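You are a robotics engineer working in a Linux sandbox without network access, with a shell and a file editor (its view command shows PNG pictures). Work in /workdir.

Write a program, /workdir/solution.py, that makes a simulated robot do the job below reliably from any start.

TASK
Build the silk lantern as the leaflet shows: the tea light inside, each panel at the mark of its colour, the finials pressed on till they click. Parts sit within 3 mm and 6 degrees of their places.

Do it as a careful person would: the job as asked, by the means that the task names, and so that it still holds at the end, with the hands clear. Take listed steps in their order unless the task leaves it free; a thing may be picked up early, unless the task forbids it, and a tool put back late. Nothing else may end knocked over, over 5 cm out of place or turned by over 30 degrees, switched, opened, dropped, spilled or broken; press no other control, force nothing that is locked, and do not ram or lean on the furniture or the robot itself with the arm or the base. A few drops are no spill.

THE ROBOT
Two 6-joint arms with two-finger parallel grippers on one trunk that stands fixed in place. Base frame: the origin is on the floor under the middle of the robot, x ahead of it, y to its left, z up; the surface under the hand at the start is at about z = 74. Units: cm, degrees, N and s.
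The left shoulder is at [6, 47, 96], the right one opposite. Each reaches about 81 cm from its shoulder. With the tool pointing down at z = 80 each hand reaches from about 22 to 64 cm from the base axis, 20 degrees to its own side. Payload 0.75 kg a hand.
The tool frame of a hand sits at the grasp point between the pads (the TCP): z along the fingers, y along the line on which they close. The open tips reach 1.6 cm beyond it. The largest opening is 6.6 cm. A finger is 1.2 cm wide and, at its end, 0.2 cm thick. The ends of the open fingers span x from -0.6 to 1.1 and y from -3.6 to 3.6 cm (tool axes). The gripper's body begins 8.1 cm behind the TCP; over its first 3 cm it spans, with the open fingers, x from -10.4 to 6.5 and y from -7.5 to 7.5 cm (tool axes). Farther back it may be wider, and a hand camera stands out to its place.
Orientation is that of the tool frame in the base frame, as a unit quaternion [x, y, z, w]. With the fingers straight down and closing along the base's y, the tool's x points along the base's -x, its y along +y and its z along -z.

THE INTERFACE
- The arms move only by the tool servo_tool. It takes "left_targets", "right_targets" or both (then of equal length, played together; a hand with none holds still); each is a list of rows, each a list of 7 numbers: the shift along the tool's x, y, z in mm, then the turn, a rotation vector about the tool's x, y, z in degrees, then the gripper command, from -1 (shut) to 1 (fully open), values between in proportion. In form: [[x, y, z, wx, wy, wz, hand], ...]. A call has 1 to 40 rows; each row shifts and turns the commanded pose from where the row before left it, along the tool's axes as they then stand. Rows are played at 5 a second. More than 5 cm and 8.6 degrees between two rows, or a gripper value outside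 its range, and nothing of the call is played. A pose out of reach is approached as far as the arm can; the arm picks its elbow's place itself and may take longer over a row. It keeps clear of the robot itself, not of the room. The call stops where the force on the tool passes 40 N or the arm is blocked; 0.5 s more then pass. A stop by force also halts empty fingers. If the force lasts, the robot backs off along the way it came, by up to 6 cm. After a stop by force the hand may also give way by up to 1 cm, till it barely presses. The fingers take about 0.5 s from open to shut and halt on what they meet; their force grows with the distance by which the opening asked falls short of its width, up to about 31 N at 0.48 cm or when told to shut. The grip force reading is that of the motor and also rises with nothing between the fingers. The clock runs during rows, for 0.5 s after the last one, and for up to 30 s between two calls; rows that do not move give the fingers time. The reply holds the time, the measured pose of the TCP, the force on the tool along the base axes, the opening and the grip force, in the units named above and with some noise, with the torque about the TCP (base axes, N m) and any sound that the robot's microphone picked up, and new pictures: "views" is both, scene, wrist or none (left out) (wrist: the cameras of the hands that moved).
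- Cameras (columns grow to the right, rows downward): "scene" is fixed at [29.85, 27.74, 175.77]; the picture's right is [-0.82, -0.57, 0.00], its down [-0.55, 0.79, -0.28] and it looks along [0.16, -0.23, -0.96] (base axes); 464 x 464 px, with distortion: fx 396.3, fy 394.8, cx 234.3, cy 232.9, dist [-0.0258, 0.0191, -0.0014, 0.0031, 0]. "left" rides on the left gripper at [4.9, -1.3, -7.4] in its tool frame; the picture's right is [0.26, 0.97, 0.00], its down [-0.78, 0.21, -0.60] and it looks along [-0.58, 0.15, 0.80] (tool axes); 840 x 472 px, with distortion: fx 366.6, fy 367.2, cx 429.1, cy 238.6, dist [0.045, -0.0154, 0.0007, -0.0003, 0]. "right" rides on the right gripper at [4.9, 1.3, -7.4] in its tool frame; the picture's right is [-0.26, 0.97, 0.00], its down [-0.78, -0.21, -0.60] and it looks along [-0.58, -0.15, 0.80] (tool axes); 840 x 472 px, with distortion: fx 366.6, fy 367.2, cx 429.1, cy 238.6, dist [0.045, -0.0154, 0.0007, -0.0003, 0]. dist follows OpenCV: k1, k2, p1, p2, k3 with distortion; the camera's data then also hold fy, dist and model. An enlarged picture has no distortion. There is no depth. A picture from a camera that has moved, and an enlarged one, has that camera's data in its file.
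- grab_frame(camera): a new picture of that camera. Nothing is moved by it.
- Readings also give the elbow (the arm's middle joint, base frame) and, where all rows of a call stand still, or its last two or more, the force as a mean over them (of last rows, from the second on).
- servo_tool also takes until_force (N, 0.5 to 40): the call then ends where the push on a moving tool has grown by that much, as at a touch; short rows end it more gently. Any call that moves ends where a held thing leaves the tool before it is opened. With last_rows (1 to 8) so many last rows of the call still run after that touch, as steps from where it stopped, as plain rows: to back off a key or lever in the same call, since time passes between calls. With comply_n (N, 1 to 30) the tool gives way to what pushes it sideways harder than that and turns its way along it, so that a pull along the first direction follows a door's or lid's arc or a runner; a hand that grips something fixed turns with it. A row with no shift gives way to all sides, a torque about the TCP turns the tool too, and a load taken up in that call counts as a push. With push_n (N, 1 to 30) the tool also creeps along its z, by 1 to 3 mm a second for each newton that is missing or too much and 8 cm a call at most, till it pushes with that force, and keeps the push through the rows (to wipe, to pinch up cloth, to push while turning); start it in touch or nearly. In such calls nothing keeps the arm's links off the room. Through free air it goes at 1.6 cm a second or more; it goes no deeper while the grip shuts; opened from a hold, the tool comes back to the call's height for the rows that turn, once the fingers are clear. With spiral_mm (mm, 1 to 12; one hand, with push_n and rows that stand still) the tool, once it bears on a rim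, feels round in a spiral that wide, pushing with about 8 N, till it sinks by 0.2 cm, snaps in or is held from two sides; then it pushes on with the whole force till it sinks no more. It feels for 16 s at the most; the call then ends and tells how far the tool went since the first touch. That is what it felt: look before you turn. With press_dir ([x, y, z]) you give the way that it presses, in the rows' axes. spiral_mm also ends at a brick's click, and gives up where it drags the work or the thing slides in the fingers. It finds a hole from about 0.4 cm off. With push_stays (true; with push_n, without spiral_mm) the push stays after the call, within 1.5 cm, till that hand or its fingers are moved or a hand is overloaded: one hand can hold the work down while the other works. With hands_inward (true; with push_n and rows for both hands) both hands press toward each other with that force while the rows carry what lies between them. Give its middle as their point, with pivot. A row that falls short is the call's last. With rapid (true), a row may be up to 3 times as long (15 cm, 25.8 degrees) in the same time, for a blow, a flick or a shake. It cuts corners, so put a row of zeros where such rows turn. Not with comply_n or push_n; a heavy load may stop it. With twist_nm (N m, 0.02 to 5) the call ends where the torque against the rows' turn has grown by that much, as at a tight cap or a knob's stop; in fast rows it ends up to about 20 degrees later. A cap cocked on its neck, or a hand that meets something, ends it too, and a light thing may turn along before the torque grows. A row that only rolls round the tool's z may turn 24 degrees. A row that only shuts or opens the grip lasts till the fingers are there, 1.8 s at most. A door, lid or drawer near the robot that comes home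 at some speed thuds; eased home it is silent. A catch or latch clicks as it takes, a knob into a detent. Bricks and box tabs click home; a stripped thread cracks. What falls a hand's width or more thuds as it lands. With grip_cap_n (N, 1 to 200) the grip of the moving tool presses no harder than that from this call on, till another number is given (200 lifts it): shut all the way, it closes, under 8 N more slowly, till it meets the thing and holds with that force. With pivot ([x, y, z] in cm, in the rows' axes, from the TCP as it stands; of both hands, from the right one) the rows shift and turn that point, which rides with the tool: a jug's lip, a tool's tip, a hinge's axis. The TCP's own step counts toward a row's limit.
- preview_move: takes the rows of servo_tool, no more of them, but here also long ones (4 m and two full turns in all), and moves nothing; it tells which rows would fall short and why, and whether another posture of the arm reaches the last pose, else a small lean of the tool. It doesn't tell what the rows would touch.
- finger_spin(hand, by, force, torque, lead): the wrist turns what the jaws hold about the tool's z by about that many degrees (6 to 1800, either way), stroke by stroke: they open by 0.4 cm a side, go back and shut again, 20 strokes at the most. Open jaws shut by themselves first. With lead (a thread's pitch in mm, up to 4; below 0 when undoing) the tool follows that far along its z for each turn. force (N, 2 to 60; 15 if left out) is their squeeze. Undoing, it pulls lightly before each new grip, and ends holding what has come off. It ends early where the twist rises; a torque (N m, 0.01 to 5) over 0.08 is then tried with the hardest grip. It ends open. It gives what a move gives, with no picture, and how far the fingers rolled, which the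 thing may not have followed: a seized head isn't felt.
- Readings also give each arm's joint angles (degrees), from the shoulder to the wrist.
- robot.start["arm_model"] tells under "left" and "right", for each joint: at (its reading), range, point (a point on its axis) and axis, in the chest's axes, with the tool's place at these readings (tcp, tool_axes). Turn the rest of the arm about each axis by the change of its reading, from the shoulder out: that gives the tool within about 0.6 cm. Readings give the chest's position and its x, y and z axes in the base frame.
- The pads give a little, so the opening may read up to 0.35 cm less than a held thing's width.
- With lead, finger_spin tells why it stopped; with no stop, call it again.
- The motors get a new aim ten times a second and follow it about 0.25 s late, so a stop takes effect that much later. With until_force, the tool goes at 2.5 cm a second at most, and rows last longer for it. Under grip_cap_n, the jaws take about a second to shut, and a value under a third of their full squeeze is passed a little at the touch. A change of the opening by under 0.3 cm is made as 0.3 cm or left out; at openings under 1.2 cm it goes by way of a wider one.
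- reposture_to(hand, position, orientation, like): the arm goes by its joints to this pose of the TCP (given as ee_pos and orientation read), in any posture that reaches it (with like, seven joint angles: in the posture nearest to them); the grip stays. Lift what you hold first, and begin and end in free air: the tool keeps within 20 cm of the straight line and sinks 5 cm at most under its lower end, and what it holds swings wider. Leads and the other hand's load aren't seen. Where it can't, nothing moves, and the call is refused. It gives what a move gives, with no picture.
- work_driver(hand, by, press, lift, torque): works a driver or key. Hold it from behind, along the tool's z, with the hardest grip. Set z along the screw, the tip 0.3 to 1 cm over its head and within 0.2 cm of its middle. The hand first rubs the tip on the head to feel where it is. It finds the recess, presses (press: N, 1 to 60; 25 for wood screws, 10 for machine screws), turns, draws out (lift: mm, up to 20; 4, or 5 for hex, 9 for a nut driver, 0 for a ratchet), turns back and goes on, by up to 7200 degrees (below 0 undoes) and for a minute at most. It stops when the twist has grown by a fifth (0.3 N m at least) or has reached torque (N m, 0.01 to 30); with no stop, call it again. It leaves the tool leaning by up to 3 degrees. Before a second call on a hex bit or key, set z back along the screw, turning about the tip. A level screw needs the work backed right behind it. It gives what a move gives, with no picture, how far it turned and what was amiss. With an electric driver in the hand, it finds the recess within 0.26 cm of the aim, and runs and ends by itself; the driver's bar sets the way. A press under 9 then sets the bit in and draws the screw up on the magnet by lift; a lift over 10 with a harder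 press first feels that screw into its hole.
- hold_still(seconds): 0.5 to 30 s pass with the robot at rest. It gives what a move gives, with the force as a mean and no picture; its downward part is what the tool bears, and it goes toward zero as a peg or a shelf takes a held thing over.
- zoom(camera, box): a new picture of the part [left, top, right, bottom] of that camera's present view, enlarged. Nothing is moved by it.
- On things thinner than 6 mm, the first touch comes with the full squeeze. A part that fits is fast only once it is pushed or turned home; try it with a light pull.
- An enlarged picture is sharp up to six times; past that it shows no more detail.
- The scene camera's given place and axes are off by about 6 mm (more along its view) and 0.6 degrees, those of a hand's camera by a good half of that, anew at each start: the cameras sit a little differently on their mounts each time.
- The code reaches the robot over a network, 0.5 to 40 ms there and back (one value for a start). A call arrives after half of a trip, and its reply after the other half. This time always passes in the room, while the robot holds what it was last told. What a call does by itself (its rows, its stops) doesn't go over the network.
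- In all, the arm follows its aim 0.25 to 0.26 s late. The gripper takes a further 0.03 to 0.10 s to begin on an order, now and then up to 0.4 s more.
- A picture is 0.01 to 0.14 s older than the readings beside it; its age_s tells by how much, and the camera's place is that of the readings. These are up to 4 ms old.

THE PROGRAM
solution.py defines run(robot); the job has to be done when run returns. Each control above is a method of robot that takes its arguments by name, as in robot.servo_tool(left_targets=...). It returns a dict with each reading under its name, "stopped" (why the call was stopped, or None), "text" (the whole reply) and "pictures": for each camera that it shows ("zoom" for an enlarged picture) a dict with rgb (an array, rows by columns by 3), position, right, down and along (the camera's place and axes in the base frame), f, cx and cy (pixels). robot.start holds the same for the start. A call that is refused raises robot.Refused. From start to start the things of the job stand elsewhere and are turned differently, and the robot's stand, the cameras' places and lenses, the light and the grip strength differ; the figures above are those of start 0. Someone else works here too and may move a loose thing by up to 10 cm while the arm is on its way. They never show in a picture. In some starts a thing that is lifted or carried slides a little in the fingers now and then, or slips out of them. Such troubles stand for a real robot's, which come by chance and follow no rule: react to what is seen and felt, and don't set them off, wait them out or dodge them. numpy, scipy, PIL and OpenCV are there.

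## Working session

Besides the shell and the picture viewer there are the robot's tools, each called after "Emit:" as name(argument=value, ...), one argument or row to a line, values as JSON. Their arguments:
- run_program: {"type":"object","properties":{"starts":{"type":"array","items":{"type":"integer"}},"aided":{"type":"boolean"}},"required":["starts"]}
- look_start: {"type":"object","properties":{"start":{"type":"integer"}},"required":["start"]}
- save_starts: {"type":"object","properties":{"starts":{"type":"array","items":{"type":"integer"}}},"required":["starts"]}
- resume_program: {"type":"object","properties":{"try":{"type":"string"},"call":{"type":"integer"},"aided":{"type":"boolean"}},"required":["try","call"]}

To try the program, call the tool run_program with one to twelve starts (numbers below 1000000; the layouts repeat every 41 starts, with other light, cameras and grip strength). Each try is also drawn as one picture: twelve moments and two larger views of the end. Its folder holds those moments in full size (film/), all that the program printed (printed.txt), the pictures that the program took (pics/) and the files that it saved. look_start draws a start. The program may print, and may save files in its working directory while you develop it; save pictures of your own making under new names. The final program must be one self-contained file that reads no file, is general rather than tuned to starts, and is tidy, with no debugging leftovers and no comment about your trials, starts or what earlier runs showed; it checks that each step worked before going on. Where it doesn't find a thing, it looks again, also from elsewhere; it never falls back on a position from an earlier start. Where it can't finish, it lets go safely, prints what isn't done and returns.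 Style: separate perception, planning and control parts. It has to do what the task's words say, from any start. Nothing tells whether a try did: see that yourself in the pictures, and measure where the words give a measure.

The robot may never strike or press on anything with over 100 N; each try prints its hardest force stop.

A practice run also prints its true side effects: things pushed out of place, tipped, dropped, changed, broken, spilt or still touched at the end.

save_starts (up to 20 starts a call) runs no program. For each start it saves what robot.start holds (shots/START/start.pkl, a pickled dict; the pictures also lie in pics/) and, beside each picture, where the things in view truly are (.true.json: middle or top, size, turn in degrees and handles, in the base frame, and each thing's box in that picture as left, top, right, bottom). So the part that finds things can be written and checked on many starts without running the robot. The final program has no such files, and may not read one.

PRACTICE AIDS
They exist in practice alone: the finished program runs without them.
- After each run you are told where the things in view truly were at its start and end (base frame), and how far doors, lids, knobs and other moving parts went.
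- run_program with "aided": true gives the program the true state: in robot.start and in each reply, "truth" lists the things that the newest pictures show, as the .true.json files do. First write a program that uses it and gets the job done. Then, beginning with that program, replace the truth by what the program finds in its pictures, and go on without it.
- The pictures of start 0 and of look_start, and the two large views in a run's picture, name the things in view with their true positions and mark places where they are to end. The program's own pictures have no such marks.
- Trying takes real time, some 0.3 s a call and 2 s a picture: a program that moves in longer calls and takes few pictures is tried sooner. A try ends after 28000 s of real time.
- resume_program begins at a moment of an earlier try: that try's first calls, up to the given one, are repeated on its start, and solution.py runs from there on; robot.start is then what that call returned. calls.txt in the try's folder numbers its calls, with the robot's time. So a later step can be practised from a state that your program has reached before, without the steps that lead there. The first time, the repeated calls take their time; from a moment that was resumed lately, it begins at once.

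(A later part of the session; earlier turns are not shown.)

Emit:
run_program(
  starts=[0,6,24,37],
  aided=true,
)

```text
start 0: the program ran to its end; ended at 68 s after 25 calls; force stops 0; side effects: none; picture: runs/012_start0/film.png
truly, at the start (base frame, cm): lantern base middle [47.6, -0.8, 80.3], turned -178.0 degrees; grooved post middle [50.7, -18.0, 79.5], turned -92.0 degrees; grooved post middle [57.2, -18.2, 79.5], turned -92.0 degrees; grooved post middle [50.5, -24.0, 79.5], turned -92.0 degrees; grooved post middle [57.0, -24.2, 79.5], turned -92.0 degrees; battery tea light middle [30.7, 17.6, 76.4], turned 99.0 degrees; red silk panel middle [45.8, 25.4, 79.3], turned -89.0 degrees; blue silk panel middle [56.8, 25.6, 79.3], turned -89.0 degrees; black silk panel middle [51.3, 25.5, 79.3], turned -89.0 degrees; yellow silk panel middle [40.3, 25.3, 79.3], turned -89.0 degrees; lantern top frame middle [39.1, -25.1, 76.4], turned -92.0 degrees; gold finial middle [52.0, -28.4, 75.8], turned 79.0 degrees; gold finial middle [56.6, -29.9, 75.8], turned 88.0 degrees; gold finial middle [52.6, -35.8, 75.8], turned -164.0 degrees; gold finial middle [60.7, -35.8, 74.9], turned -90.0 degrees; post board middle [45.9, -25.3, 75.2], turned -92.0 degrees
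truly, at the end (base frame, cm): lantern base middle [47.6, -0.8, 80.3], turned -178.0 degrees; grooved post middle [50.7, -18.0, 79.5], turned -92.0 degrees; grooved post middle [57.2, -18.2, 79.5], turned -92.0 degrees; grooved post middle [50.5, -24.0, 79.5], turned -92.0 degrees; grooved post middle [57.0, -24.2, 79.5], turned -92.0 degrees; battery tea light middle [30.7, 17.6, 76.4], turned 99.0 degrees; red silk panel middle [45.8, 25.4, 79.3], turned -89.0 degrees; blue silk panel middle [56.8, 25.6, 79.3], turned -89.0 degrees; black silk panel middle [51.3, 25.5, 79.3], turned -89.0 degrees; yellow silk panel middle [40.3, 25.3, 79.3], turned -89.0 degrees; lantern top frame middle [39.1, -25.1, 76.4], turned -92.0 degrees; gold finial middle [56.6, -29.9, 75.8], turned 88.0 degrees; gold finial middle [52.6, -35.8, 75.8], turned -164.0 degrees; gold finial middle [60.7, -35.8, 74.9], turned -90.0 degrees; post board middle [45.9, -25.3, 75.2], turned -92.0 degrees; panel board middle [45.9, 25.4, 75.3], turned -89.0 degrees
left [42.  4. 94.] 53 0.5s 1 [-0.3   0.11 -0.99] [ 0.9  0.9 -0. ]
left [39. 18. 94.] 39 0.4s 1 [-0.04 -0.07 -0.37] [ 0.4  0.2 -0.2]
left [ 53.   6. 101.] 32 0.4s 1 [ 0.15  0.26 -0.49] [0.4 0.3 0.2]
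left [ 58.  25. 101.] 22 0.6s 1 [-0.08 -0.13 -0.24] [0.1 0.2 0. ]
left [38. -6. 94.] 21 0.4s 1 [ 0.18  0.17 -0.11] [ 0.2  0.2 -0.1]
right [ 48. -10. 101.] 52 0.5s 1 [-0.11 -0.25 -0.85] [-0.9  0.6  0. ]
right [ 46.   0. 101.] 41 0.5s 1 [-0.06 -0.12 -0.46] [-0.2  0.5 -0.2]
right [ 43. -24. 101.] 33 0.4s 1 [-0.05 -0.1  -0.69] [-0.6  0.8  0.1]
right [ 32.  -4. 101.] 24 0.4s 1 [-0.27  0.15 -0.23] [-0.3  0.2 -0. ]
right [ 58. -25.  94.] 20 0.5s 1 [ 0.18 -0.19 -0.02] [-0.3  0.1  0.3]
218.488 MB
calls 26 pictures 13 real 56 s, in calls 48 s

start 6: the program ran to its end; ended at 67 s after 25 calls; force stops 0; side effects: none; picture: runs/012_start6/film.png
truly, at the start (base frame, cm): lantern base middle [45.2, 5.6, 80.3], turned -119.0 degrees; grooved post middle [48.9, -12.0, 79.5], turned -90.0 degrees; grooved post middle [55.4, -12.0, 79.5], turned -90.0 degrees; grooved post middle [48.9, -18.0, 79.5], turned -90.0 degrees; grooved post middle [55.4, -18.0, 79.5], turned -90.0 degrees; battery tea light middle [30.5, 22.9, 76.5], turned -156.0 degrees; red silk panel middle [45.3, 26.7, 79.3], turned -90.0 degrees; blue silk panel middle [56.3, 26.7, 79.3], turned -90.0 degrees; black silk panel middle [50.8, 26.7, 79.3], turned -90.0 degrees; yellow silk panel middle [39.8, 26.6, 79.3], turned -90.0 degrees; lantern top frame middle [37.6, -19.4, 76.4], turned -90.0 degrees; gold finial middle [46.8, -23.2, 75.8], turned 49.0 degrees; gold finial middle [53.2, -22.8, 75.8], turned -98.0 degrees; gold finial middle [47.6, -33.2, 74.9], turned 155.0 degrees; gold finial middle [60.4, -29.8, 75.0], turned -53.0 degrees; panel board middle [45.4, 26.7, 75.3], turned -90.0 degrees
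truly, at the end (base frame, cm): lantern base middle [45.2, 5.6, 80.3], turned -119.0 degrees; grooved post middle [48.9, -12.0, 79.5], turned -90.0 degrees; grooved post middle [55.4, -12.0, 79.5], turned -90.0 degrees; grooved post middle [48.9, -18.0, 79.5], turned -90.0 degrees; grooved post middle [55.4, -18.0, 79.5], turned -90.0 degrees; battery tea light middle [30.5, 22.9, 76.5], turned -156.0 degrees; red silk panel middle [45.3, 26.7, 79.3], turned -90.0 degrees; blue silk panel middle [56.3, 26.7, 79.3], turned -90.0 degrees; black silk panel middle [50.8, 26.7, 79.3], turned -90.0 degrees; yellow silk panel middle [39.8, 26.6, 79.3], turned -90.0 degrees; lantern top frame middle [37.6, -19.4, 76.4], turned -90.0 degrees; gold finial middle [46.8, -23.2, 75.8], turned 49.0 degrees; gold finial middle [53.2, -22.8, 75.8], turned -98.0 degrees; gold finial middle [47.6, -33.2, 74.9], turned 155.0 degrees; gold finial middle [60.4, -29.8, 75.0], turned -53.0 degrees; panel board middle [45.4, 26.7, 75.3], turned -90.0 degrees
left [ 42.   4. 101.] 54 0.5s 1 [-0.06  0.09 -1.03] [ 0.8  0.8 -0. ]
left [ 53.   6. 101.] 41 0.5s 1 [ 0.09  0.06 -0.54] [0.5 0.2 0.1]
left [ 39.  18. 101.] 32 0.4s 1 [-0.03  0.09 -0.66] [0.5 0.9 0.1]
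left [ 58.  25. 101.] 22 0.5s 1 [-0.1  -0.06  0.01] [-0.  -0.1 -0.1]
left [38. -6. 94.] 21 0.4s 1 [-0.01 -0.18  0.25] [-0.4 -0.2  0.2]
right [ 48. -10. 101.] 53 0.5s 1 [-0.05  0.04 -0.99] [-0.5  0.7 -0.1]
right [ 46.   0. 101.] 42 0.5s 1 [-0.05 -0.04 -0.19] [-0.3  0.3 -0.2]
right [ 39. -18. 101.] 34 0.5s 1 [-0.   -0.06 -0.36] [-0.4  0.3  0.2]
right [ 52. -27. 101.] 25 0.4s 1 [ 0.03  0.09 -0.02] [-0.1  0.   0.1]
right [ 32.  -4. 101.] 20 0.5s 1 [-0.19 -0.21  0.09] [-0.   0.1 -0.1]
218.536 MB
calls 26 pictures 13 real 55 s, in calls 46 s

start 24: the program ran to its end; ended at 66 s after 25 calls; force stops 0; side effects: none; picture: runs/012_start24/film.png
truly, at the start (base frame, cm): lantern base middle [54.5, 9.4, 80.3], turned -137.0 degrees; grooved post middle [54.5, -8.0, 79.5], turned -90.0 degrees; grooved post middle [61.0, -8.0, 79.5], turned -90.0 degrees; grooved post middle [54.5, -14.0, 79.5], turned -90.0 degrees; grooved post middle [61.0, -14.0, 79.5], turned -90.0 degrees; battery tea light middle [35.0, 32.8, 76.5], turned 114.0 degrees; red silk panel middle [50.4, 32.7, 79.3], turned -107.0 degrees; blue silk panel middle [60.9, 29.4, 79.3], turned -107.0 degrees; black silk panel middle [55.7, 31.1, 79.3], turned -107.0 degrees; yellow silk panel middle [45.2, 34.3, 79.3], turned -107.0 degrees; lantern top frame middle [43.2, -15.5, 76.4], turned -90.0 degrees; gold finial middle [55.0, -19.7, 75.8], turned 90.0 degrees; gold finial middle [63.4, -21.3, 75.8], turned -166.0 degrees; gold finial middle [54.4, -28.9, 74.9], turned 177.0 degrees; gold finial middle [62.9, -28.7, 74.9], turned -160.0 degrees; panel board middle [50.6, 32.6, 75.3], turned -107.0 degrees
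truly, at the end (base frame, cm): lantern base middle [54.5, 9.4, 80.3], turned -137.0 degrees; grooved post middle [54.5, -8.0, 79.5], turned -90.0 degrees; grooved post middle [61.0, -8.0, 79.5], turned -90.0 degrees; grooved post middle [54.5, -14.0, 79.5], turned -90.0 degrees; grooved post middle [61.0, -14.0, 79.5], turned -90.0 degrees; battery tea light middle [35.0, 32.8, 76.5], turned 114.0 degrees; red silk panel middle [50.4, 32.7, 79.3], turned -107.0 degrees; blue silk panel middle [60.9, 29.4, 79.3], turned -107.0 degrees; black silk panel middle [55.7, 31.1, 79.3], turned -107.0 degrees; yellow silk panel middle [45.2, 34.3, 79.3], turned -107.0 degrees; lantern top frame middle [43.2, -15.5, 76.4], turned -90.0 degrees; gold finial middle [55.0, -19.7, 75.8], turned 90.0 degrees; gold finial middle [63.4, -21.3, 75.8], turned -166.0 degrees; gold finial middle [54.4, -28.9, 74.9], turned 177.0 degrees; gold finial middle [62.9, -28.7, 74.9], turned -160.0 degrees; panel board middle [50.6, 32.6, 75.3], turned -107.0 degrees
left [ 42.   4. 101.] 52 0.3s 1 [-0.1  -0.01 -0.95] [0.7 0.9 0. ]
left [ 44.  14. 101.] 40 0.4s 1 [ 0.    0.04 -0.82] [ 0.8  0.7 -0.1]
left [ 53.   6. 101.] 30 0.5s 1 [ 0.1   0.15 -0.31] [-0.1  0.3  0.3]
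left [35. 22. 94.] 23 0.4s 1 [-0.19 -0.09 -0.23] [ 0.5  0.2 -0.5]
left [38. -6. 94.] 19 0.4s 1 [ 0.    0.14 -0.12] [ 0.  -0.   0.2]
right [ 48. -10. 101.] 51 0.6s 1 [-0.09  0.01 -0.91] [-0.5  0.7  0.1]
right [ 46.   0. 101.] 40 0.5s 1 [-0.04 -0.05 -0.46] [-0.3  0.5 -0.1]
right [ 39. -18. 101.] 33 0.4s 1 [ 0.03 -0.09  0.01] [-0.4  0.1  0.3]
right [ 52. -27. 101.] 25 0.4s 1 [-0.11 -0.02 -0.18] [-0.   0.2 -0.1]
right [ 32.  -4. 101.] 21 0.3s 1 [-0.03  0.09  0.06] [ 0.2  0.1 -0.1]
218.444 MB
calls 26 pictures 13 real 54 s, in calls 46 s

start 37: the program ran to its end; ended at 66 s after 25 calls; force stops 0; side effects: none; picture: runs/012_start37/film.png
truly, at the start (base frame, cm): lantern base middle [57.1, -4.3, 80.3], turned -117.0 degrees; grooved post middle [57.2, -21.3, 79.5], turned -91.0 degrees; grooved post middle [63.7, -21.4, 79.5], turned -91.0 degrees; grooved post middle [57.1, -27.3, 79.5], turned -91.0 degrees; grooved post middle [63.6, -27.4, 79.5], turned -91.0 degrees; battery tea light middle [45.3, 23.3, 76.7], turned -11.0 degrees; red silk panel middle [55.9, 16.7, 79.3], turned -98.0 degrees; blue silk panel middle [66.8, 15.2, 79.3], turned -98.0 degrees; black silk panel middle [61.3, 16.0, 79.3], turned -98.0 degrees; yellow silk panel middle [50.4, 17.4, 79.3], turned -98.0 degrees; lantern top frame middle [45.8, -28.7, 76.4], turned -91.0 degrees; gold finial middle [57.5, -33.0, 75.8], turned 89.0 degrees; gold finial middle [63.3, -33.1, 75.8], turned 89.0 degrees; gold finial middle [61.9, -42.8, 75.0], turned 161.0 degrees; gold finial middle [69.9, -41.3, 75.0], turned 17.0 degrees; post board middle [52.6, -28.8, 75.2], turned -91.0 degrees
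truly, at the end (base frame, cm): lantern base middle [57.1, -4.3, 80.3], turned -117.0 degrees; grooved post middle [57.2, -21.3, 79.5], turned -91.0 degrees; grooved post middle [63.7, -21.4, 79.5], turned -91.0 degrees; grooved post middle [57.1, -27.3, 79.5], turned -91.0 degrees; grooved post middle [63.6, -27.4, 79.5], turned -91.0 degrees; battery tea light middle [45.3, 23.3, 76.7], turned -11.0 degrees; red silk panel middle [55.9, 16.7, 79.3], turned -98.0 degrees; blue silk panel middle [66.8, 15.2, 79.3], turned -98.0 degrees; black silk panel middle [61.3, 16.0, 79.3], turned -98.0 degrees; yellow silk panel middle [50.4, 17.4, 79.3], turned -98.0 degrees; lantern top frame middle [45.8, -28.7, 76.4], turned -91.0 degrees; gold finial middle [57.5, -33.0, 75.8], turned 89.0 degrees; gold finial middle [63.3, -33.1, 75.8], turned 89.0 degrees; gold finial middle [61.9, -42.8, 75.0], turned 161.0 degrees; gold finial middle [69.9, -41.3, 75.0], turned 17.0 degrees; post board middle [52.6, -28.8, 75.2], turned -91.0 degrees
left [ 42.   4. 101.] 52 0.3s 1 [ 0.04  0.15 -1.15] [1.  0.7 0. ]
left [ 53.   6. 101.] 40 0.4s 1 [ 0.02  0.19 -0.64] [0.5 0.6 0. ]
left [ 39.  18. 101.] 32 0.5s 1 [-0.12 -0.22 -0.25] [0.3 0.4 0.1]
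left [ 58.  25. 101.] 22 0.4s 1 [ 0.02 -0.08 -0.09] [ 0.   0.2 -0.3]
left [38. -6. 94.] 21 0.5s 1 [ 0.14  0.14 -0.16] [ 0.1  0.  -0.1]
right [ 48. -10. 101.] 52 0.4s 1 [-0.09 -0.   -0.76] [-0.6  0.5  0.3]
right [ 46.   0. 101.] 41 0.5s 1 [-0.09  0.08 -0.3 ] [-0.4  0.2 -0.2]
right [ 43. -24. 101.] 33 0.4s 1 [-0.21  0.03 -0.35] [-0.2  0.3  0.2]
right [ 32.  -4. 101.] 24 0.4s 1 [-0.09 -0.14 -0.16] [-0.1  0.3 -0. ]
right [ 58. -25.  94.] 21 0.5s 1 [-0.11 -0.09 -0.05] [-0.1  0.1 -0.1]
218.04 MB
calls 26 pictures 13 real 55 s, in calls 47 s
```

```bash
cd /workdir; ls -la src dev tmp runs | head -100; wc -l src/*.py dev/*.py
```

```text
dev:
total 44
drwxr-xr-x 2 agent agent  4096 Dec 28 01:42 .
drwxr-xr-x 9 agent agent  4096 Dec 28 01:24 ..
-rw-r--r-- 1 agent agent  2448 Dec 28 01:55 dv.py
-rw-r--r-- 1 agent agent  1326 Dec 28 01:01 kin.py
-rw-r--r-- 1 agent agent 13732 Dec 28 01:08 met.py
-rw-r--r-- 1 agent agent   832 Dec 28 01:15 plot.py
-rw-r--r-- 1 agent agent   997 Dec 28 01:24 rec.py
-rw-r--r-- 1 agent agent  3675 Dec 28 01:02 xlib.py

runs:
total 60
drwxr-xr-x 15 agent agent 4096 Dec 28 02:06 .
drwxr-xr-x  9 agent agent 4096 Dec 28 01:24 ..
drwxr-xr-x  4 agent agent 4096 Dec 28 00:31 004_start0
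drwxr-xr-x  4 agent agent 4096 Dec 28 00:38 005_start0
drwxr-xr-x  4 agent agent 4096 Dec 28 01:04 006_start0
drwxr-xr-x  4 agent agent 4096 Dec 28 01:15 007_start1
drwxr-xr-x  4 agent agent 4096 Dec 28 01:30 009_start2
drwxr-xr-x  4 agent agent 4096 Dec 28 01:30 009_start20
drwxr-xr-x  4 agent agent 4096 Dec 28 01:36 010_start2
drwxr-xr-x  4 agent agent 4096 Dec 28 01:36 010_start20
drwxr-xr-x  4 agent agent 4096 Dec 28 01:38 011_start20
drwxr-xr-x  4 agent agent 4096 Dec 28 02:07 012_start0
drwxr-xr-x  4 agent agent 4096 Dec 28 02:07 012_start24
drwxr-xr-x  4 agent agent 4096 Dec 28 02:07 012_start37
drwxr-xr-x  4 agent agent 4096 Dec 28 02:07 012_start6

src:
total 96
drwxr-xr-x 2 agent agent  4096 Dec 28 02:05 .
drwxr-xr-x 9 agent agent  4096 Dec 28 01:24 ..
-rw-r--r-- 1 agent agent  5629 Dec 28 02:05 a_geometry.py
-rw-r--r-- 1 agent agent 13363 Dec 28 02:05 b_shapes.py
-rw-r--r-- 1 agent agent 16610 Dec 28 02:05 c_perception.py
-rw-r--r-- 1 agent agent  8860 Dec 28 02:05 d_scene.py
-rw-r--r-- 1 agent agent 11538 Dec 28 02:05 e_eyes.py
-rw-r--r-- 1 agent agent 10408 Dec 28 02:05 f_planning.py
-rw-r--r-- 1 agent agent  5166 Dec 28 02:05 g_control.py

tmp:
total 21184
drwxr-xr-x 2 agent agent    4096 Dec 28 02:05 .
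drwxr-xr-x 9 agent agent    4096 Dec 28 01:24 ..
-rw-r--r-- 1 agent agent 4428806 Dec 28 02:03 a.png
-rw-r--r-- 1 agent agent     726 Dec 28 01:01 an1.py
-rw-r--r-- 1 agent agent     921 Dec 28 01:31 an10.py
-rw-r--r-- 1 agent agent    1466 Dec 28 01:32 an11.py
-rw-r--r-- 1 agent agent    1150 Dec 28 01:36 an12.py
-rw-r--r-- 1 agent agent    1113 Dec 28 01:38 an13.py
-rw-r--r-- 1 agent agent    1205 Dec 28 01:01 an2.py
-rw-r--r-- 1 agent agent    1545 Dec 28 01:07 an3.py
-rw-r--r-- 1 agent agent    2312 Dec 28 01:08 an4.py
-rw-r--r-- 1 agent agent    1311 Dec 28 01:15 an5.py
-rw-r--r-- 1 agent agent     786 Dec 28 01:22 an6.py
-rw-r--r-- 1 agent agent    1402 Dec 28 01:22 an7.py
-rw-r--r-- 1 agent agent     374 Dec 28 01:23 an8.py
-rw-r--r-- 1 agent agent    1769 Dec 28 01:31 an9.py
-rw-r--r-- 1 agent agent 2428819 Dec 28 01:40 b.png
-rw-r--r-- 1 agent agent  171108 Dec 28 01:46 cal.pkl
-rw-r--r-- 1 agent agent  498937 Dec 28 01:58 col.pkl
-rw-r--r-- 1 agent agent     796 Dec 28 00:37 exp1.py
-rw-r--r-- 1 agent agent    1617 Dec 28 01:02 exp2.py
-rw-r--r-- 1 agent agent     755 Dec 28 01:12 exp3.py
-rw-r--r-- 1 agent agent    3600 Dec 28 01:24 exp4.py
-rw-r--r-- 1 agent agent    2869 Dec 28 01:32 exp5.py
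-rw-r--r-- 1 agent agent    2867 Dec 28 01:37 exp6.py
-rw-r--r-- 1 agent agent    1106 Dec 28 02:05 exp7.py
-rw-r--r-- 1 agent agent     928 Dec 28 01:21 fing.py
-rw-r--r-- 1 agent agent    7149 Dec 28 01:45 fingers.pkl
-rw-r--r-- 1 agent agent    5787 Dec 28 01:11 fit6.pkl
-rw-r--r-- 1 agent agent    2776 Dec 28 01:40 hand.py
-rw-r--r-- 1 agent agent     777 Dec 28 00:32 mont.py
-rw-r--r-- 1 agent agent     699 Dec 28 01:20 ortho.py
-rw-r--r-- 1 agent agent     502 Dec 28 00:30 sheet.py
-rw-r--r-- 1 agent agent 3984074 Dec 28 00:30 sheet0.png
-rw-r--r-- 1 agent agent 4141487 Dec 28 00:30 sheet1.png
-rw-r--r-- 1 agent agent 4178411 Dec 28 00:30 sheet2.png
-rw-r--r-- 1 agent agent 1667398 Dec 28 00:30 sheet3.png
-rw-r--r-- 1 agent agent     994 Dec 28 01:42 t1.py
-rw-r--r-- 1 agent agent    1141 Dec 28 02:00 t10.py
-rw-r--r-- 1 agent agent    3391 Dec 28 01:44 t2.py
-rw-r--r-- 1 agent agent    1699 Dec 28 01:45 t3.py
-rw-r--r-- 1 agent agent    2166 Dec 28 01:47 t4.py
-rw-r--r-- 1 agent agent    1974 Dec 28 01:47 t5.py
-rw-r--r-- 1 agent agent     747 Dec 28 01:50 t6.py
-rw-r--r-- 1 agent agent    1540 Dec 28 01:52 t7.py
-rw-r--r-- 1 agent agent    2531 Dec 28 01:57 t8.py
-rw-r--r-- 1 agent agent    1093 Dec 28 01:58 t9.py
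-rw-r--r-- 1 agent agent     786 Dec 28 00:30 tr.py
-rw-r--r-- 1 agent agent     922 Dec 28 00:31 tr2.py
  160 src/a_geometry.py
  272 src/b_shapes.py
  294 src/c_perception.py
  202 src/d_scene.py
  216 src/e_eyes.py
  202 src/f_planning.py
  105 src/g_control.py
   35 dev/dv.py
   32 dev/kin.py
  218 dev/met.py
   13 dev/plot.py
   16 dev/rec.py
   68 dev/xlib.py
 1833 total
```

```bash
cd /workdir; cat src/a_geometry.py src/b_shapes.py
```

```text
"""Builds the silk lantern: tea light, four posts, four panels, top frame, four finials.

The parts of the program:
  geometry    poses and the kinematics of the arms
  shapes      models of the parts and of the hand
  perception  fits the models to the hand cameras' pictures; a Kalman filter holds
              the poses of all things together with the errors of the arms' readings
  planning    grasps, resting places and paths that are in reach and clear
  control     moves the arms and makes up for the friction of their joints
  task        the steps of the leaflet, each one checked before the next

Lengths are in cm and angles in radians. A pose is a 4 x 4 matrix.
"""
import itertools
from collections import namedtuple
from contextlib import contextmanager

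import cv2
import numpy as np
from scipy.ndimage import gaussian_filter1d
from scipy.spatial.transform import Rotation

# =============================================================================
# Geometry
# =============================================================================

DEG = np.pi / 180
EX, EY, EZ = np.eye(3)
norm = np.linalg.norm


def turn(rotvec):
    return cv2.Rodrigues(np.asarray(rotvec, float))[0]


def rotvec(rotation):
    return Rotation.from_matrix(rotation).as_rotvec()


def pose_of(position=(0, 0, 0), rotation=None):
    pose = np.eye(4)
    pose[:3, 3] = position
    if rotation is not None:
        pose[:3, :3] = rotation
    return pose


def spin(axis, angle):
    return pose_of(rotation=turn(axis * angle))


def flat_pose(x, y, z, yaw):
    return pose_of((x, y, z), turn(EZ * yaw))


def inverse(pose):
    rotation = pose[:3, :3].T
    return pose_of(-rotation @ pose[:3, 3], rotation)


def carry(pose, points):
    return np.asarray(points) @ pose[:3, :3].T + pose[:3, 3]


def shifted(pose, shift):
    return pose_of(pose[:3, 3] + shift, pose[:3, :3])


def nudged(pose, step):
    """The pose shifted by step[:3] and turned by step[3:] about its own origin."""
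    return pose_of(pose[:3, 3] + step[:3], turn(step[3:]) @ pose[:3, :3])


def step_between(start, end):
    return np.r_[end[:3, 3] - start[:3, 3], rotvec(end[:3, :3] @ start[:3, :3].T)]


def lever(offset):
    """Maps a step at one point of a body to the step at the point `offset` further on."""
    x, y, z = offset
    matrix = np.eye(6)
    matrix[:3, 3:] = [[0, z, -y], [-z, 0, x], [y, -x, 0]]
    return matrix


def both_axes(rotation):
    return np.kron(np.eye(2), rotation)


def yaw_of(pose):
    return np.arctan2(pose[1, 0], pose[0, 0])


def tilt_of(pose):
    return np.arccos(np.clip(pose[2, 2], -1, 1))


def wrapped(angle, period=2 * np.pi):
    return (angle + period / 2) % period - period / 2


def between(start, end, part):
    return nudged(start, part * step_between(start, end))


class Kinematics:
    """One arm: waist, shoulder, elbow, forearm roll, wrist pitch and wrist roll."""

    AXES = np.array([EZ, EY, EY, EZ, EY, EZ])
    LINKS = np.array([[0, 0, 0], [6, 0, 30], [0, 0, 30], [0, 0, 0], [0, 0, 20], [0, 0, 0.]])
    LOW = np.array([-170, -95, 26, -170, 14, -165]) * DEG
    HIGH = np.array([170, 66, 160, 170, 120, 165]) * DEG

    def __init__(self, name):
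        self.side = 1 if name == "left" else -1
        self.shoulder = np.array([6, 47 * self.side, 96.])
        self.signs = np.array([-self.side, 1, 1, -self.side, 1, -self.side])

    def from_readings(self, degrees):
        return np.delete(degrees, 2) * self.signs * DEG

    def to_readings(self, joints):
        return np.insert(joints * self.signs / DEG, 2, 0)

    def chain(self, joints):
        """The tool's pose and its Jacobian."""
        rotation, point, axes, points = np.eye(3), self.shoulder, [], []
        for angle, axis, link in zip(joints, self.AXES, self.LINKS):
            axes.append(rotation @ axis)
            points.append(point)
            rotation = rotation @ turn(axis * angle)
            point = point + rotation @ link
        jacobian = np.c_[np.cross(axes, point - np.array(points)), axes].T
        return pose_of(point, rotation), jacobian

    def tool(self, joints):
        return self.chain(joints)[0]

    def wrist(self, poses):
        """Where the wrist is, seen from the shoulder."""
        return poses[..., :3, 3] - self.LINKS[4, 2] * poses[..., :3, 2] - self.shoulder

    def solve(self, poses):
        """The joint angles for one or many tool poses; NaN where one is too far away."""
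        upper, fore = norm(self.LINKS[1]), norm(self.LINKS[2])
        kink = np.arctan2(self.LINKS[1, 0], self.LINKS[1, 2])
        x, y, z = np.moveaxis(self.wrist(poses), -1, 0)
        cosine = (x * x + y * y + z * z - upper ** 2 - fore ** 2) / (2 * upper * fore)
        waist, bend = np.arctan2(y, x), np.arccos(np.where(np.abs(cosine) <= 1, cosine, np.nan))
        lean = np.arctan2(np.hypot(x, y), z) - np.arctan2(fore * np.sin(bend), upper + fore * cosine)
        cw, sw, cp, sp = np.cos(waist), np.sin(waist), np.cos(lean + bend), np.sin(lean + bend)
        forearm = np.stack([cw * cp, sw * cp, -sp, -sw, cw, 0 * sw, cw * sp, sw * sp, cp], axis=-1)
        m = forearm.reshape(*waist.shape, 3, 3) @ poses[..., :3, :3]
        return np.stack([waist, lean - kink, bend + kink, np.arctan2(m[..., 1, 2], m[..., 0, 2]),
                         np.arccos(np.clip(m[..., 2, 2], -1, 1)),
                         np.arctan2(m[..., 2, 1], -m[..., 2, 0])], axis=-1)

    def margin(self, joints):
        """How far the joints are inside their working range; negative outside it."""
        return np.nan_to_num(np.minimum(joints - self.LOW, self.HIGH - joints).min(axis=-1), nan=-1.)


# =============================================================================
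# Shapes
# =============================================================================

TABLE = 74.0
PLATE_TOP, SEAT, ROD_TOP, ROD_SPOT = 1.8, 1.4, 12.65, 5.0
POST_HEIGHT, PANEL_HEIGHT, PANEL_HALF = 9.5, 9.0, 4.25
FRAME_THICK, BOARD_THICK = 0.8, 0.8
COLOURS = ("yellow", "red", "black", "blue")

# Directions in log RGB in which a material stands out from what is around it.
BRIGHT = np.ones(3) / 3
STANDS_OUT = {"gold": np.array([.5, .3, -.8]), "yellow": np.array([.3, .5, -.8]),
              "red": np.array([.8, -.6, -.2]), "blue": np.array([-.7, -.1, .8]),
              "black": -BRIGHT}
ANY = np.zeros(3)


def square(half, x=0., y=0., half_y=None):
    return np.array([[1, -1], [1, 1], [-1, 1], [-1, -1]]) * [half, half_y or half] + [x, y]


class Shape:
    """A thing's edges, coloured spots and solid boxes, in its own frame.

    Each edge sample knows the two faces that meet there, which tell from where it is seen,
    and may know on which side of it the colour is stronger in the direction of its key.
    """

    SPACING = 0.2
    FIELDS = ("point", "tangent", "face1", "face2", "side", "key", "crease", "length", "line")

    def __init__(self, turns=1, flips=False, height=0.):
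        self.rows, self.boxes, self.spots = [], [], []
        self.round, self.height = turns > 4, height
        upends = [np.eye(4), pose_of(EZ * height, turn(EX * np.pi))][:1 + flips]
        self.symmetries = np.array([upend @ spin(EZ, 2 * np.pi * k / turns)
                                    for upend in upends for k in range(turns)])

    def edge(self, start, end, face1, face2, key=ANY, side=None, crease=True, line=None):
        start, end = np.array(start, float), np.array(end, float)
        length = norm(end - start)
        count = int(np.ceil(length / self.SPACING))
        side = -(face1 + face2) if side is None else side
        line = len(self.rows) if line is None else line
        for part in (np.arange(count) + .5) / count:
            self.rows.append((start + part * (end - start), (end - start) / length, face1, face2,
                              side, key, crease, length / count, line))

    def prism(self, outline, bottom, top, frame=np.eye(4), key=ANY, crease=True, foot=True):
        """Edges of an upright prism; its outline runs anticlockwise, a hole's clockwise."""
        corners, up = carry(frame, np.c_[outline, np.zeros(len(outline))]), frame[:3, 2]
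        walls = np.cross(np.roll(corners, -1, axis=0) - corners, up)
        walls /= norm(walls, axis=1, keepdims=True)
        for i, (a, b) in enumerate(zip(corners, np.roll(corners, -1, axis=0))):
            self.edge(a + top * up, b + top * up, up, walls[i], key, crease=crease)
            if foot:
                self.edge(a + bottom * up, b + bottom * up, -up, walls[i], key, crease=crease)
            if np.cross(walls[i - 1], walls[i]) @ up > 0:
                self.edge(a + bottom * up, a + top * up, walls[i - 1], walls[i], key,
                          crease=crease)

    def decal(self, corners, face, key):
        """A flat outline, anticlockwise about its face, with the key stronger inside."""
        for a, b in zip(corners, np.roll(corners, -1, axis=0)):
            self.edge(a, b, face, face, key, side=np.cross(face, b - a))

    def ring(self, centre, radius, face, key=ANY):
        angles = np.linspace(0, 2 * np.pi, 12 + int(20 * radius), endpoint=False)
        across = turn(EX * np.pi) if face[2] < 0 else np.eye(3)
        corners = centre + radius * 1.005 * np.c_[np.cos(angles), np.sin(angles), 0 * angles] @ across
        first = len(self.rows)
        for i, (a, b) in enumerate(zip(corners, np.roll(corners, -1, axis=0))):
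            self.edge(a, b, face, face, key, np.cross(face, b - a), line=first + 4 * i // len(angles))

    def lathe(self, profile, x=0., y=0., key=ANY, creases=(), sides=48):
        """A turned body; the profile lists (radius, height) from the bottom up."""
        profile, first = np.array(profile, float), len(self.rows)
        slopes = np.diff(profile, axis=0)
        slopes /= norm(slopes, axis=1, keepdims=True)

        def at(i, angle):
            return [x + profile[i, 0] * np.cos(angle), y + profile[i, 0] * np.sin(angle), profile[i, 1]]

        def face(i, angle):
            return np.array([slopes[i, 1] * np.cos(angle), slopes[i, 1] * np.sin(angle), -slopes[i, 0]])

        half = np.pi / sides
        for angle in np.arange(sides) * 2 * half:
            for i in range(len(slopes)):
                if slopes[i, 1] > 0:
                    self.edge(at(i, angle), at(i + 1, angle), face(i, angle - half),
                              face(i, angle + half), key, crease=False)
                if i:
                    self.edge(at(i, angle), at(i, angle + 2 * half), face(i - 1, angle + half),
                              face(i, angle + half), key, crease=i in creases,
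                              line=first + 4 * i + int(angle / np.pi * 2))

    def box(self, centre, half, frame=np.eye(4)):
        self.boxes.append((carry(frame, centre), np.abs(frame[:3, :3] @ half)))

    def paint(self, material, points, face=ANY):
        self.spots += [(point, face, material) for point in np.array(points, float)]

    def finish(self):
        for name, column in zip(self.FIELDS, zip(*self.rows)):
            setattr(self, name, np.array(column))
        if self.spots:
            self.spot, self.facing, self.material = map(np.array, zip(*self.spots))
        self.boxes = np.array(self.boxes).reshape(-1, 2, 3)
        low, high = self.point.min(axis=0), self.point.max(axis=0)
        self.middle, self.radius = (low + high) / 2, norm(high - low) / 2
        return self


QUARTERS = [spin(EZ, k * np.pi / 2) for k in range(4)]


def at_height(outline, z):
    return np.c_[outline, np.full(len(outline), z)]


def base_shape():
    shape = Shape(4)
    shape.prism(square(7.4), 0, PLATE_TOP)
    shape.box((0, 0, PLATE_TOP / 2), (7.4, 7.4, PLATE_TOP / 2))
    shape.ring(EZ * PLATE_TOP, 2.05, EZ)
    for quarter in QUARTERS:
        mark = PLATE_TOP + .03
        shape.decal(carry(quarter, at_height(square(.85, 6.45, 0, 2.15), mark)), EZ, BRIGHT)
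        shape.decal(carry(quarter, at_height(square(.7, 6.45, 0, 2.0), mark)), EZ, -BRIGHT)
        shape.decal(carry(quarter, at_height(square(1.18, ROD_SPOT, ROD_SPOT), PLATE_TOP)), EZ, ANY)
        x, y, _ = carry(quarter, (ROD_SPOT, ROD_SPOT, 0))
        shape.lathe([(.3, PLATE_TOP), (.3, ROD_TOP - .1), (.2, ROD_TOP), (0, ROD_TOP)], x, y,
                    creases=(2,), sides=20)
        shape.box((x, y, ROD_TOP / 2), (.26, .26, ROD_TOP / 2))
        shape.paint("brown", carry(quarter, at_height(
            [(3, 0), (2.5, 2.5), (6.7, 3), (6.7, -3), (6.8, 6.8), (0.8, 0.8)], PLATE_TOP)))
        shape.paint("not brown", carry(quarter, [(6.45, 0, mark), (6.45, 1.2, mark), (6.45, -1.2, mark)]))
    return shape.finish()


def post_shape():
    shape, half, groove, core = Shape(4, True, POST_HEIGHT), 1.1, .21, .7
    side = at_height([(half, -half), (half, -groove), (core, -groove), (core, groove), (half, groove)], 0)
    outline = np.vstack([carry(quarter, side) for quarter in QUARTERS])[:, :2]
    shape.prism(outline, 0, POST_HEIGHT)
    shape.box((0, 0, POST_HEIGHT / 2), (core, core, POST_HEIGHT / 2))
    for z, face in ((POST_HEIGHT, EZ), (0, -EZ)):
        shape.ring(EZ * z, .37, face, -BRIGHT)
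        shape.paint("shade", [(0, 0, z)] * 2, face)
        shape.paint("wood", at_height(square(.7), z), face)
    for quarter in QUARTERS:
        wing, face = (half - groove) / 2, quarter[:3, 0]
        shape.box((half - wing, half - wing, POST_HEIGHT / 2), (wing, wing, POST_HEIGHT / 2), quarter)
        for z in (2, 5, 8):
            shape.paint("wood", carry(quarter, [(half, .65, z), (half, -.65, z)]), face)
            shape.paint("shade", carry(quarter, [(half - .1, 0, z)]), face)
    return shape.finish()


def panel_shape(colour):
    shape, middle, border = Shape(2, False, PANEL_HEIGHT), PANEL_HEIGHT / 2, .8
    upright = spin(EX, np.pi / 2)
    shape.prism(square(PANEL_HALF, 0, middle, middle), -.15, .15, upright, STANDS_OUT[colour], False)
    for frame in (upright, spin(EZ, np.pi) @ upright):
        window = at_height(square(PANEL_HALF - border, 0, middle, middle - border), .15)
        shape.decal(carry(frame, window), frame[:3, 2], -STANDS_OUT[colour])
    shape.box((0, 0, middle), (PANEL_HALF, .15, middle))
    rim, top = PANEL_HALF - border / 2, PANEL_HEIGHT - border / 2
    shape.paint(colour, [(x, 0, top) for x in np.linspace(-rim, rim, 7)])
    shape.paint(colour, [(x, 0, z) for x in (-rim, rim) for z in (2, 4.5, 7)])
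    return shape.finish()


def frame_shape():
    shape = Shape(4, False, FRAME_THICK)
    shape.prism(square(6.6), 0, FRAME_THICK)
    shape.prism(square(3.6)[::-1], 0, FRAME_THICK)
    for quarter in QUARTERS:
        shape.ring(carry(quarter, (ROD_SPOT, ROD_SPOT, FRAME_THICK)), .38, EZ)
        shape.box((5.1, 0, FRAME_THICK / 2), (1.5, 6.6, FRAME_THICK / 2), quarter)
        shape.paint("brown", carry(quarter, at_height(
            [(4.2, 0), (6, 0), (4.2, 3), (6, 3), (4.2, -3), (6, -3), (6, 6)], FRAME_THICK)))
        shape.paint("not brown", carry(quarter, at_height([(2.2, 0), (2, 2)], FRAME_THICK)))
    return shape.finish()


def finial_shape():
    shape = Shape(24, False, 2.1)
    shape.lathe([(0, 0), (.9, 0), (.9, 1.4), (.76, 1.8), (.4, 2.1), (0, 2.1)], key=STANDS_OUT["gold"])
    shape.box((0, 0, 1.0), (.7, .7, 1.0))
    shape.paint("gold", [(0, 0, .5), (0, 0, 1), (0, 0, 1.6), *at_height(square(.4), 1)])
    return shape.finish()


def light_shape():
    shape = Shape(24, False, 1.9)
    shape.lathe([(0, 0), (1.9, 0), (1.9, 1.9), (0, 1.9)], creases=(1, 2))
    shape.box((0, 0, .95), (1.5, 1.5, .95))
    shape.box((0, 0, 2.8), (.3, .3, 1.0))
    shape.paint("flame", [(0, 0, 2.7), (0, 0, 3.1)])
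    shape.paint("white", [*at_height(square(.9), 1.9), *at_height(square(1.1), .8)])
    return shape.finish()


def board_shape(half_x, half_y):
    shape = Shape(2)
    shape.prism(square(half_x, half_y=half_y), 0, BOARD_THICK, foot=False)
    shape.box((0, 0, BOARD_THICK / 2), (half_x, half_y, BOARD_THICK / 2))
    for margin, material in ((-.9, "wood"), (1.5, "not wood")):
        corners = square(half_x + margin, half_y=half_y + margin)
        for part in (0, .25, .5, .75):
            shape.paint(material, at_height(corners + part * (np.roll(corners, 1, 0) - corners), BOARD_THICK))
    return shape.finish()


class Gripper:
    """The hand in its tool frame."""

    TIP, PAD_MIDDLE, OPEN = 1.65, .3, 6.6
    # A finger from its tip to its knuckle: z, the least and the greatest x, its thickness.
    FINGER = np.array([(TIP, -.2, .8, .2), (-4.1, -2.25, 2.0, 2.6)])
    KNUCKLE = np.array([(-4.1, -2.25, 2.0, 2.6), (-4.7, -2.5, 2.8, 2.6), (-5.3, -2.7, 3.05, 2.6),
                        (-6.2, -3.0, 2.8, 2.6)])
    # The edges of a finger that its camera sees, and the side on which the finger lies.
    EDGES = (((.789, .195, TIP), (1.646, 1.93, -2.5), -EX), ((-.15, 0, TIP), (.75, 0, TIP), -EZ),
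             ((-.19, -.015, TIP), (-1.663, .389, -2.5), EY))
    # Centres and half sizes of the rail, the camera, the bracket opposite it and the wrist.
    BODY = np.array([((0, 0, -8.9), (2.0, 7.5, 1.4)), ((4.9, 0, -8.4), (1.7, 2.8, 1.6)),
                     ((-6.5, 0, -11.8), (3.9, 3.2, 2.3)), ((0, 0, -15), (4, 4, 5))])

    @staticmethod
    def corners(sections, gap, side):
        return np.array([(x, side * (gap / 2 + y), z) for z, low, high, thick in sections
                         for x in (low, high) for y in (0, thick)])

    @classmethod
    def shape(cls, gap):
        shape = Shape()
        for mirror in ((1, 1, 1), (1, -1, 1)):
            for start, end, into in cls.EDGES:
                shape.edge((start + EY * gap / 2) * mirror, (end + EY * gap / 2) * mirror,
                           EX - EZ, EX - EZ, -BRIGHT, side=into * mirror)
        return shape.finish()

    @classmethod
    def boxes(cls, gap):
        return np.concatenate([cls.BODY, [((.3, side * (gap / 2 + half), z), (2 * half, half, 2.3))
                                          for side in (1, -1) for z, half in ((-.7, .8), (-5.3, 1.4))]])

    @classmethod
    def balls(cls, gap):
        """Balls (x, y, z, radius) that line the hand, with the room to be left around it."""
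        sections = np.vstack([cls.FINGER, cls.KNUCKLE[1:]])[::-1]
        balls = []
        for z in np.arange(cls.TIP, -7, -.55):
            low, high, thick = (np.interp(z, sections[:, 0], sections[:, k]) for k in (1, 2, 3))
            room = min(.03 + .1 * (cls.TIP - z), .45)
            balls += [(x, side * (gap / 2 + y), z, room) for side in (1, -1) for y in (0, thick)
                      for x in np.linspace(low, high, 2 + int((high - low) / .8))]
        return np.vstack([balls] + [box_balls(centre, half - .5, 1.3, .9) for centre, half in cls.BODY])


def box_balls(centre, half, spacing, radius):
    """Balls on the surface of a box."""
    axes = [np.linspace(-1, 1, 2 + int(2 * size / spacing)) for size in half]
    grid = np.stack(np.meshgrid(*axes), axis=-1).reshape(-1, 3)
    points = centre + half * grid[np.abs(grid).max(axis=1) == 1]
    return np.c_[points, np.full(len(points), radius)]
```

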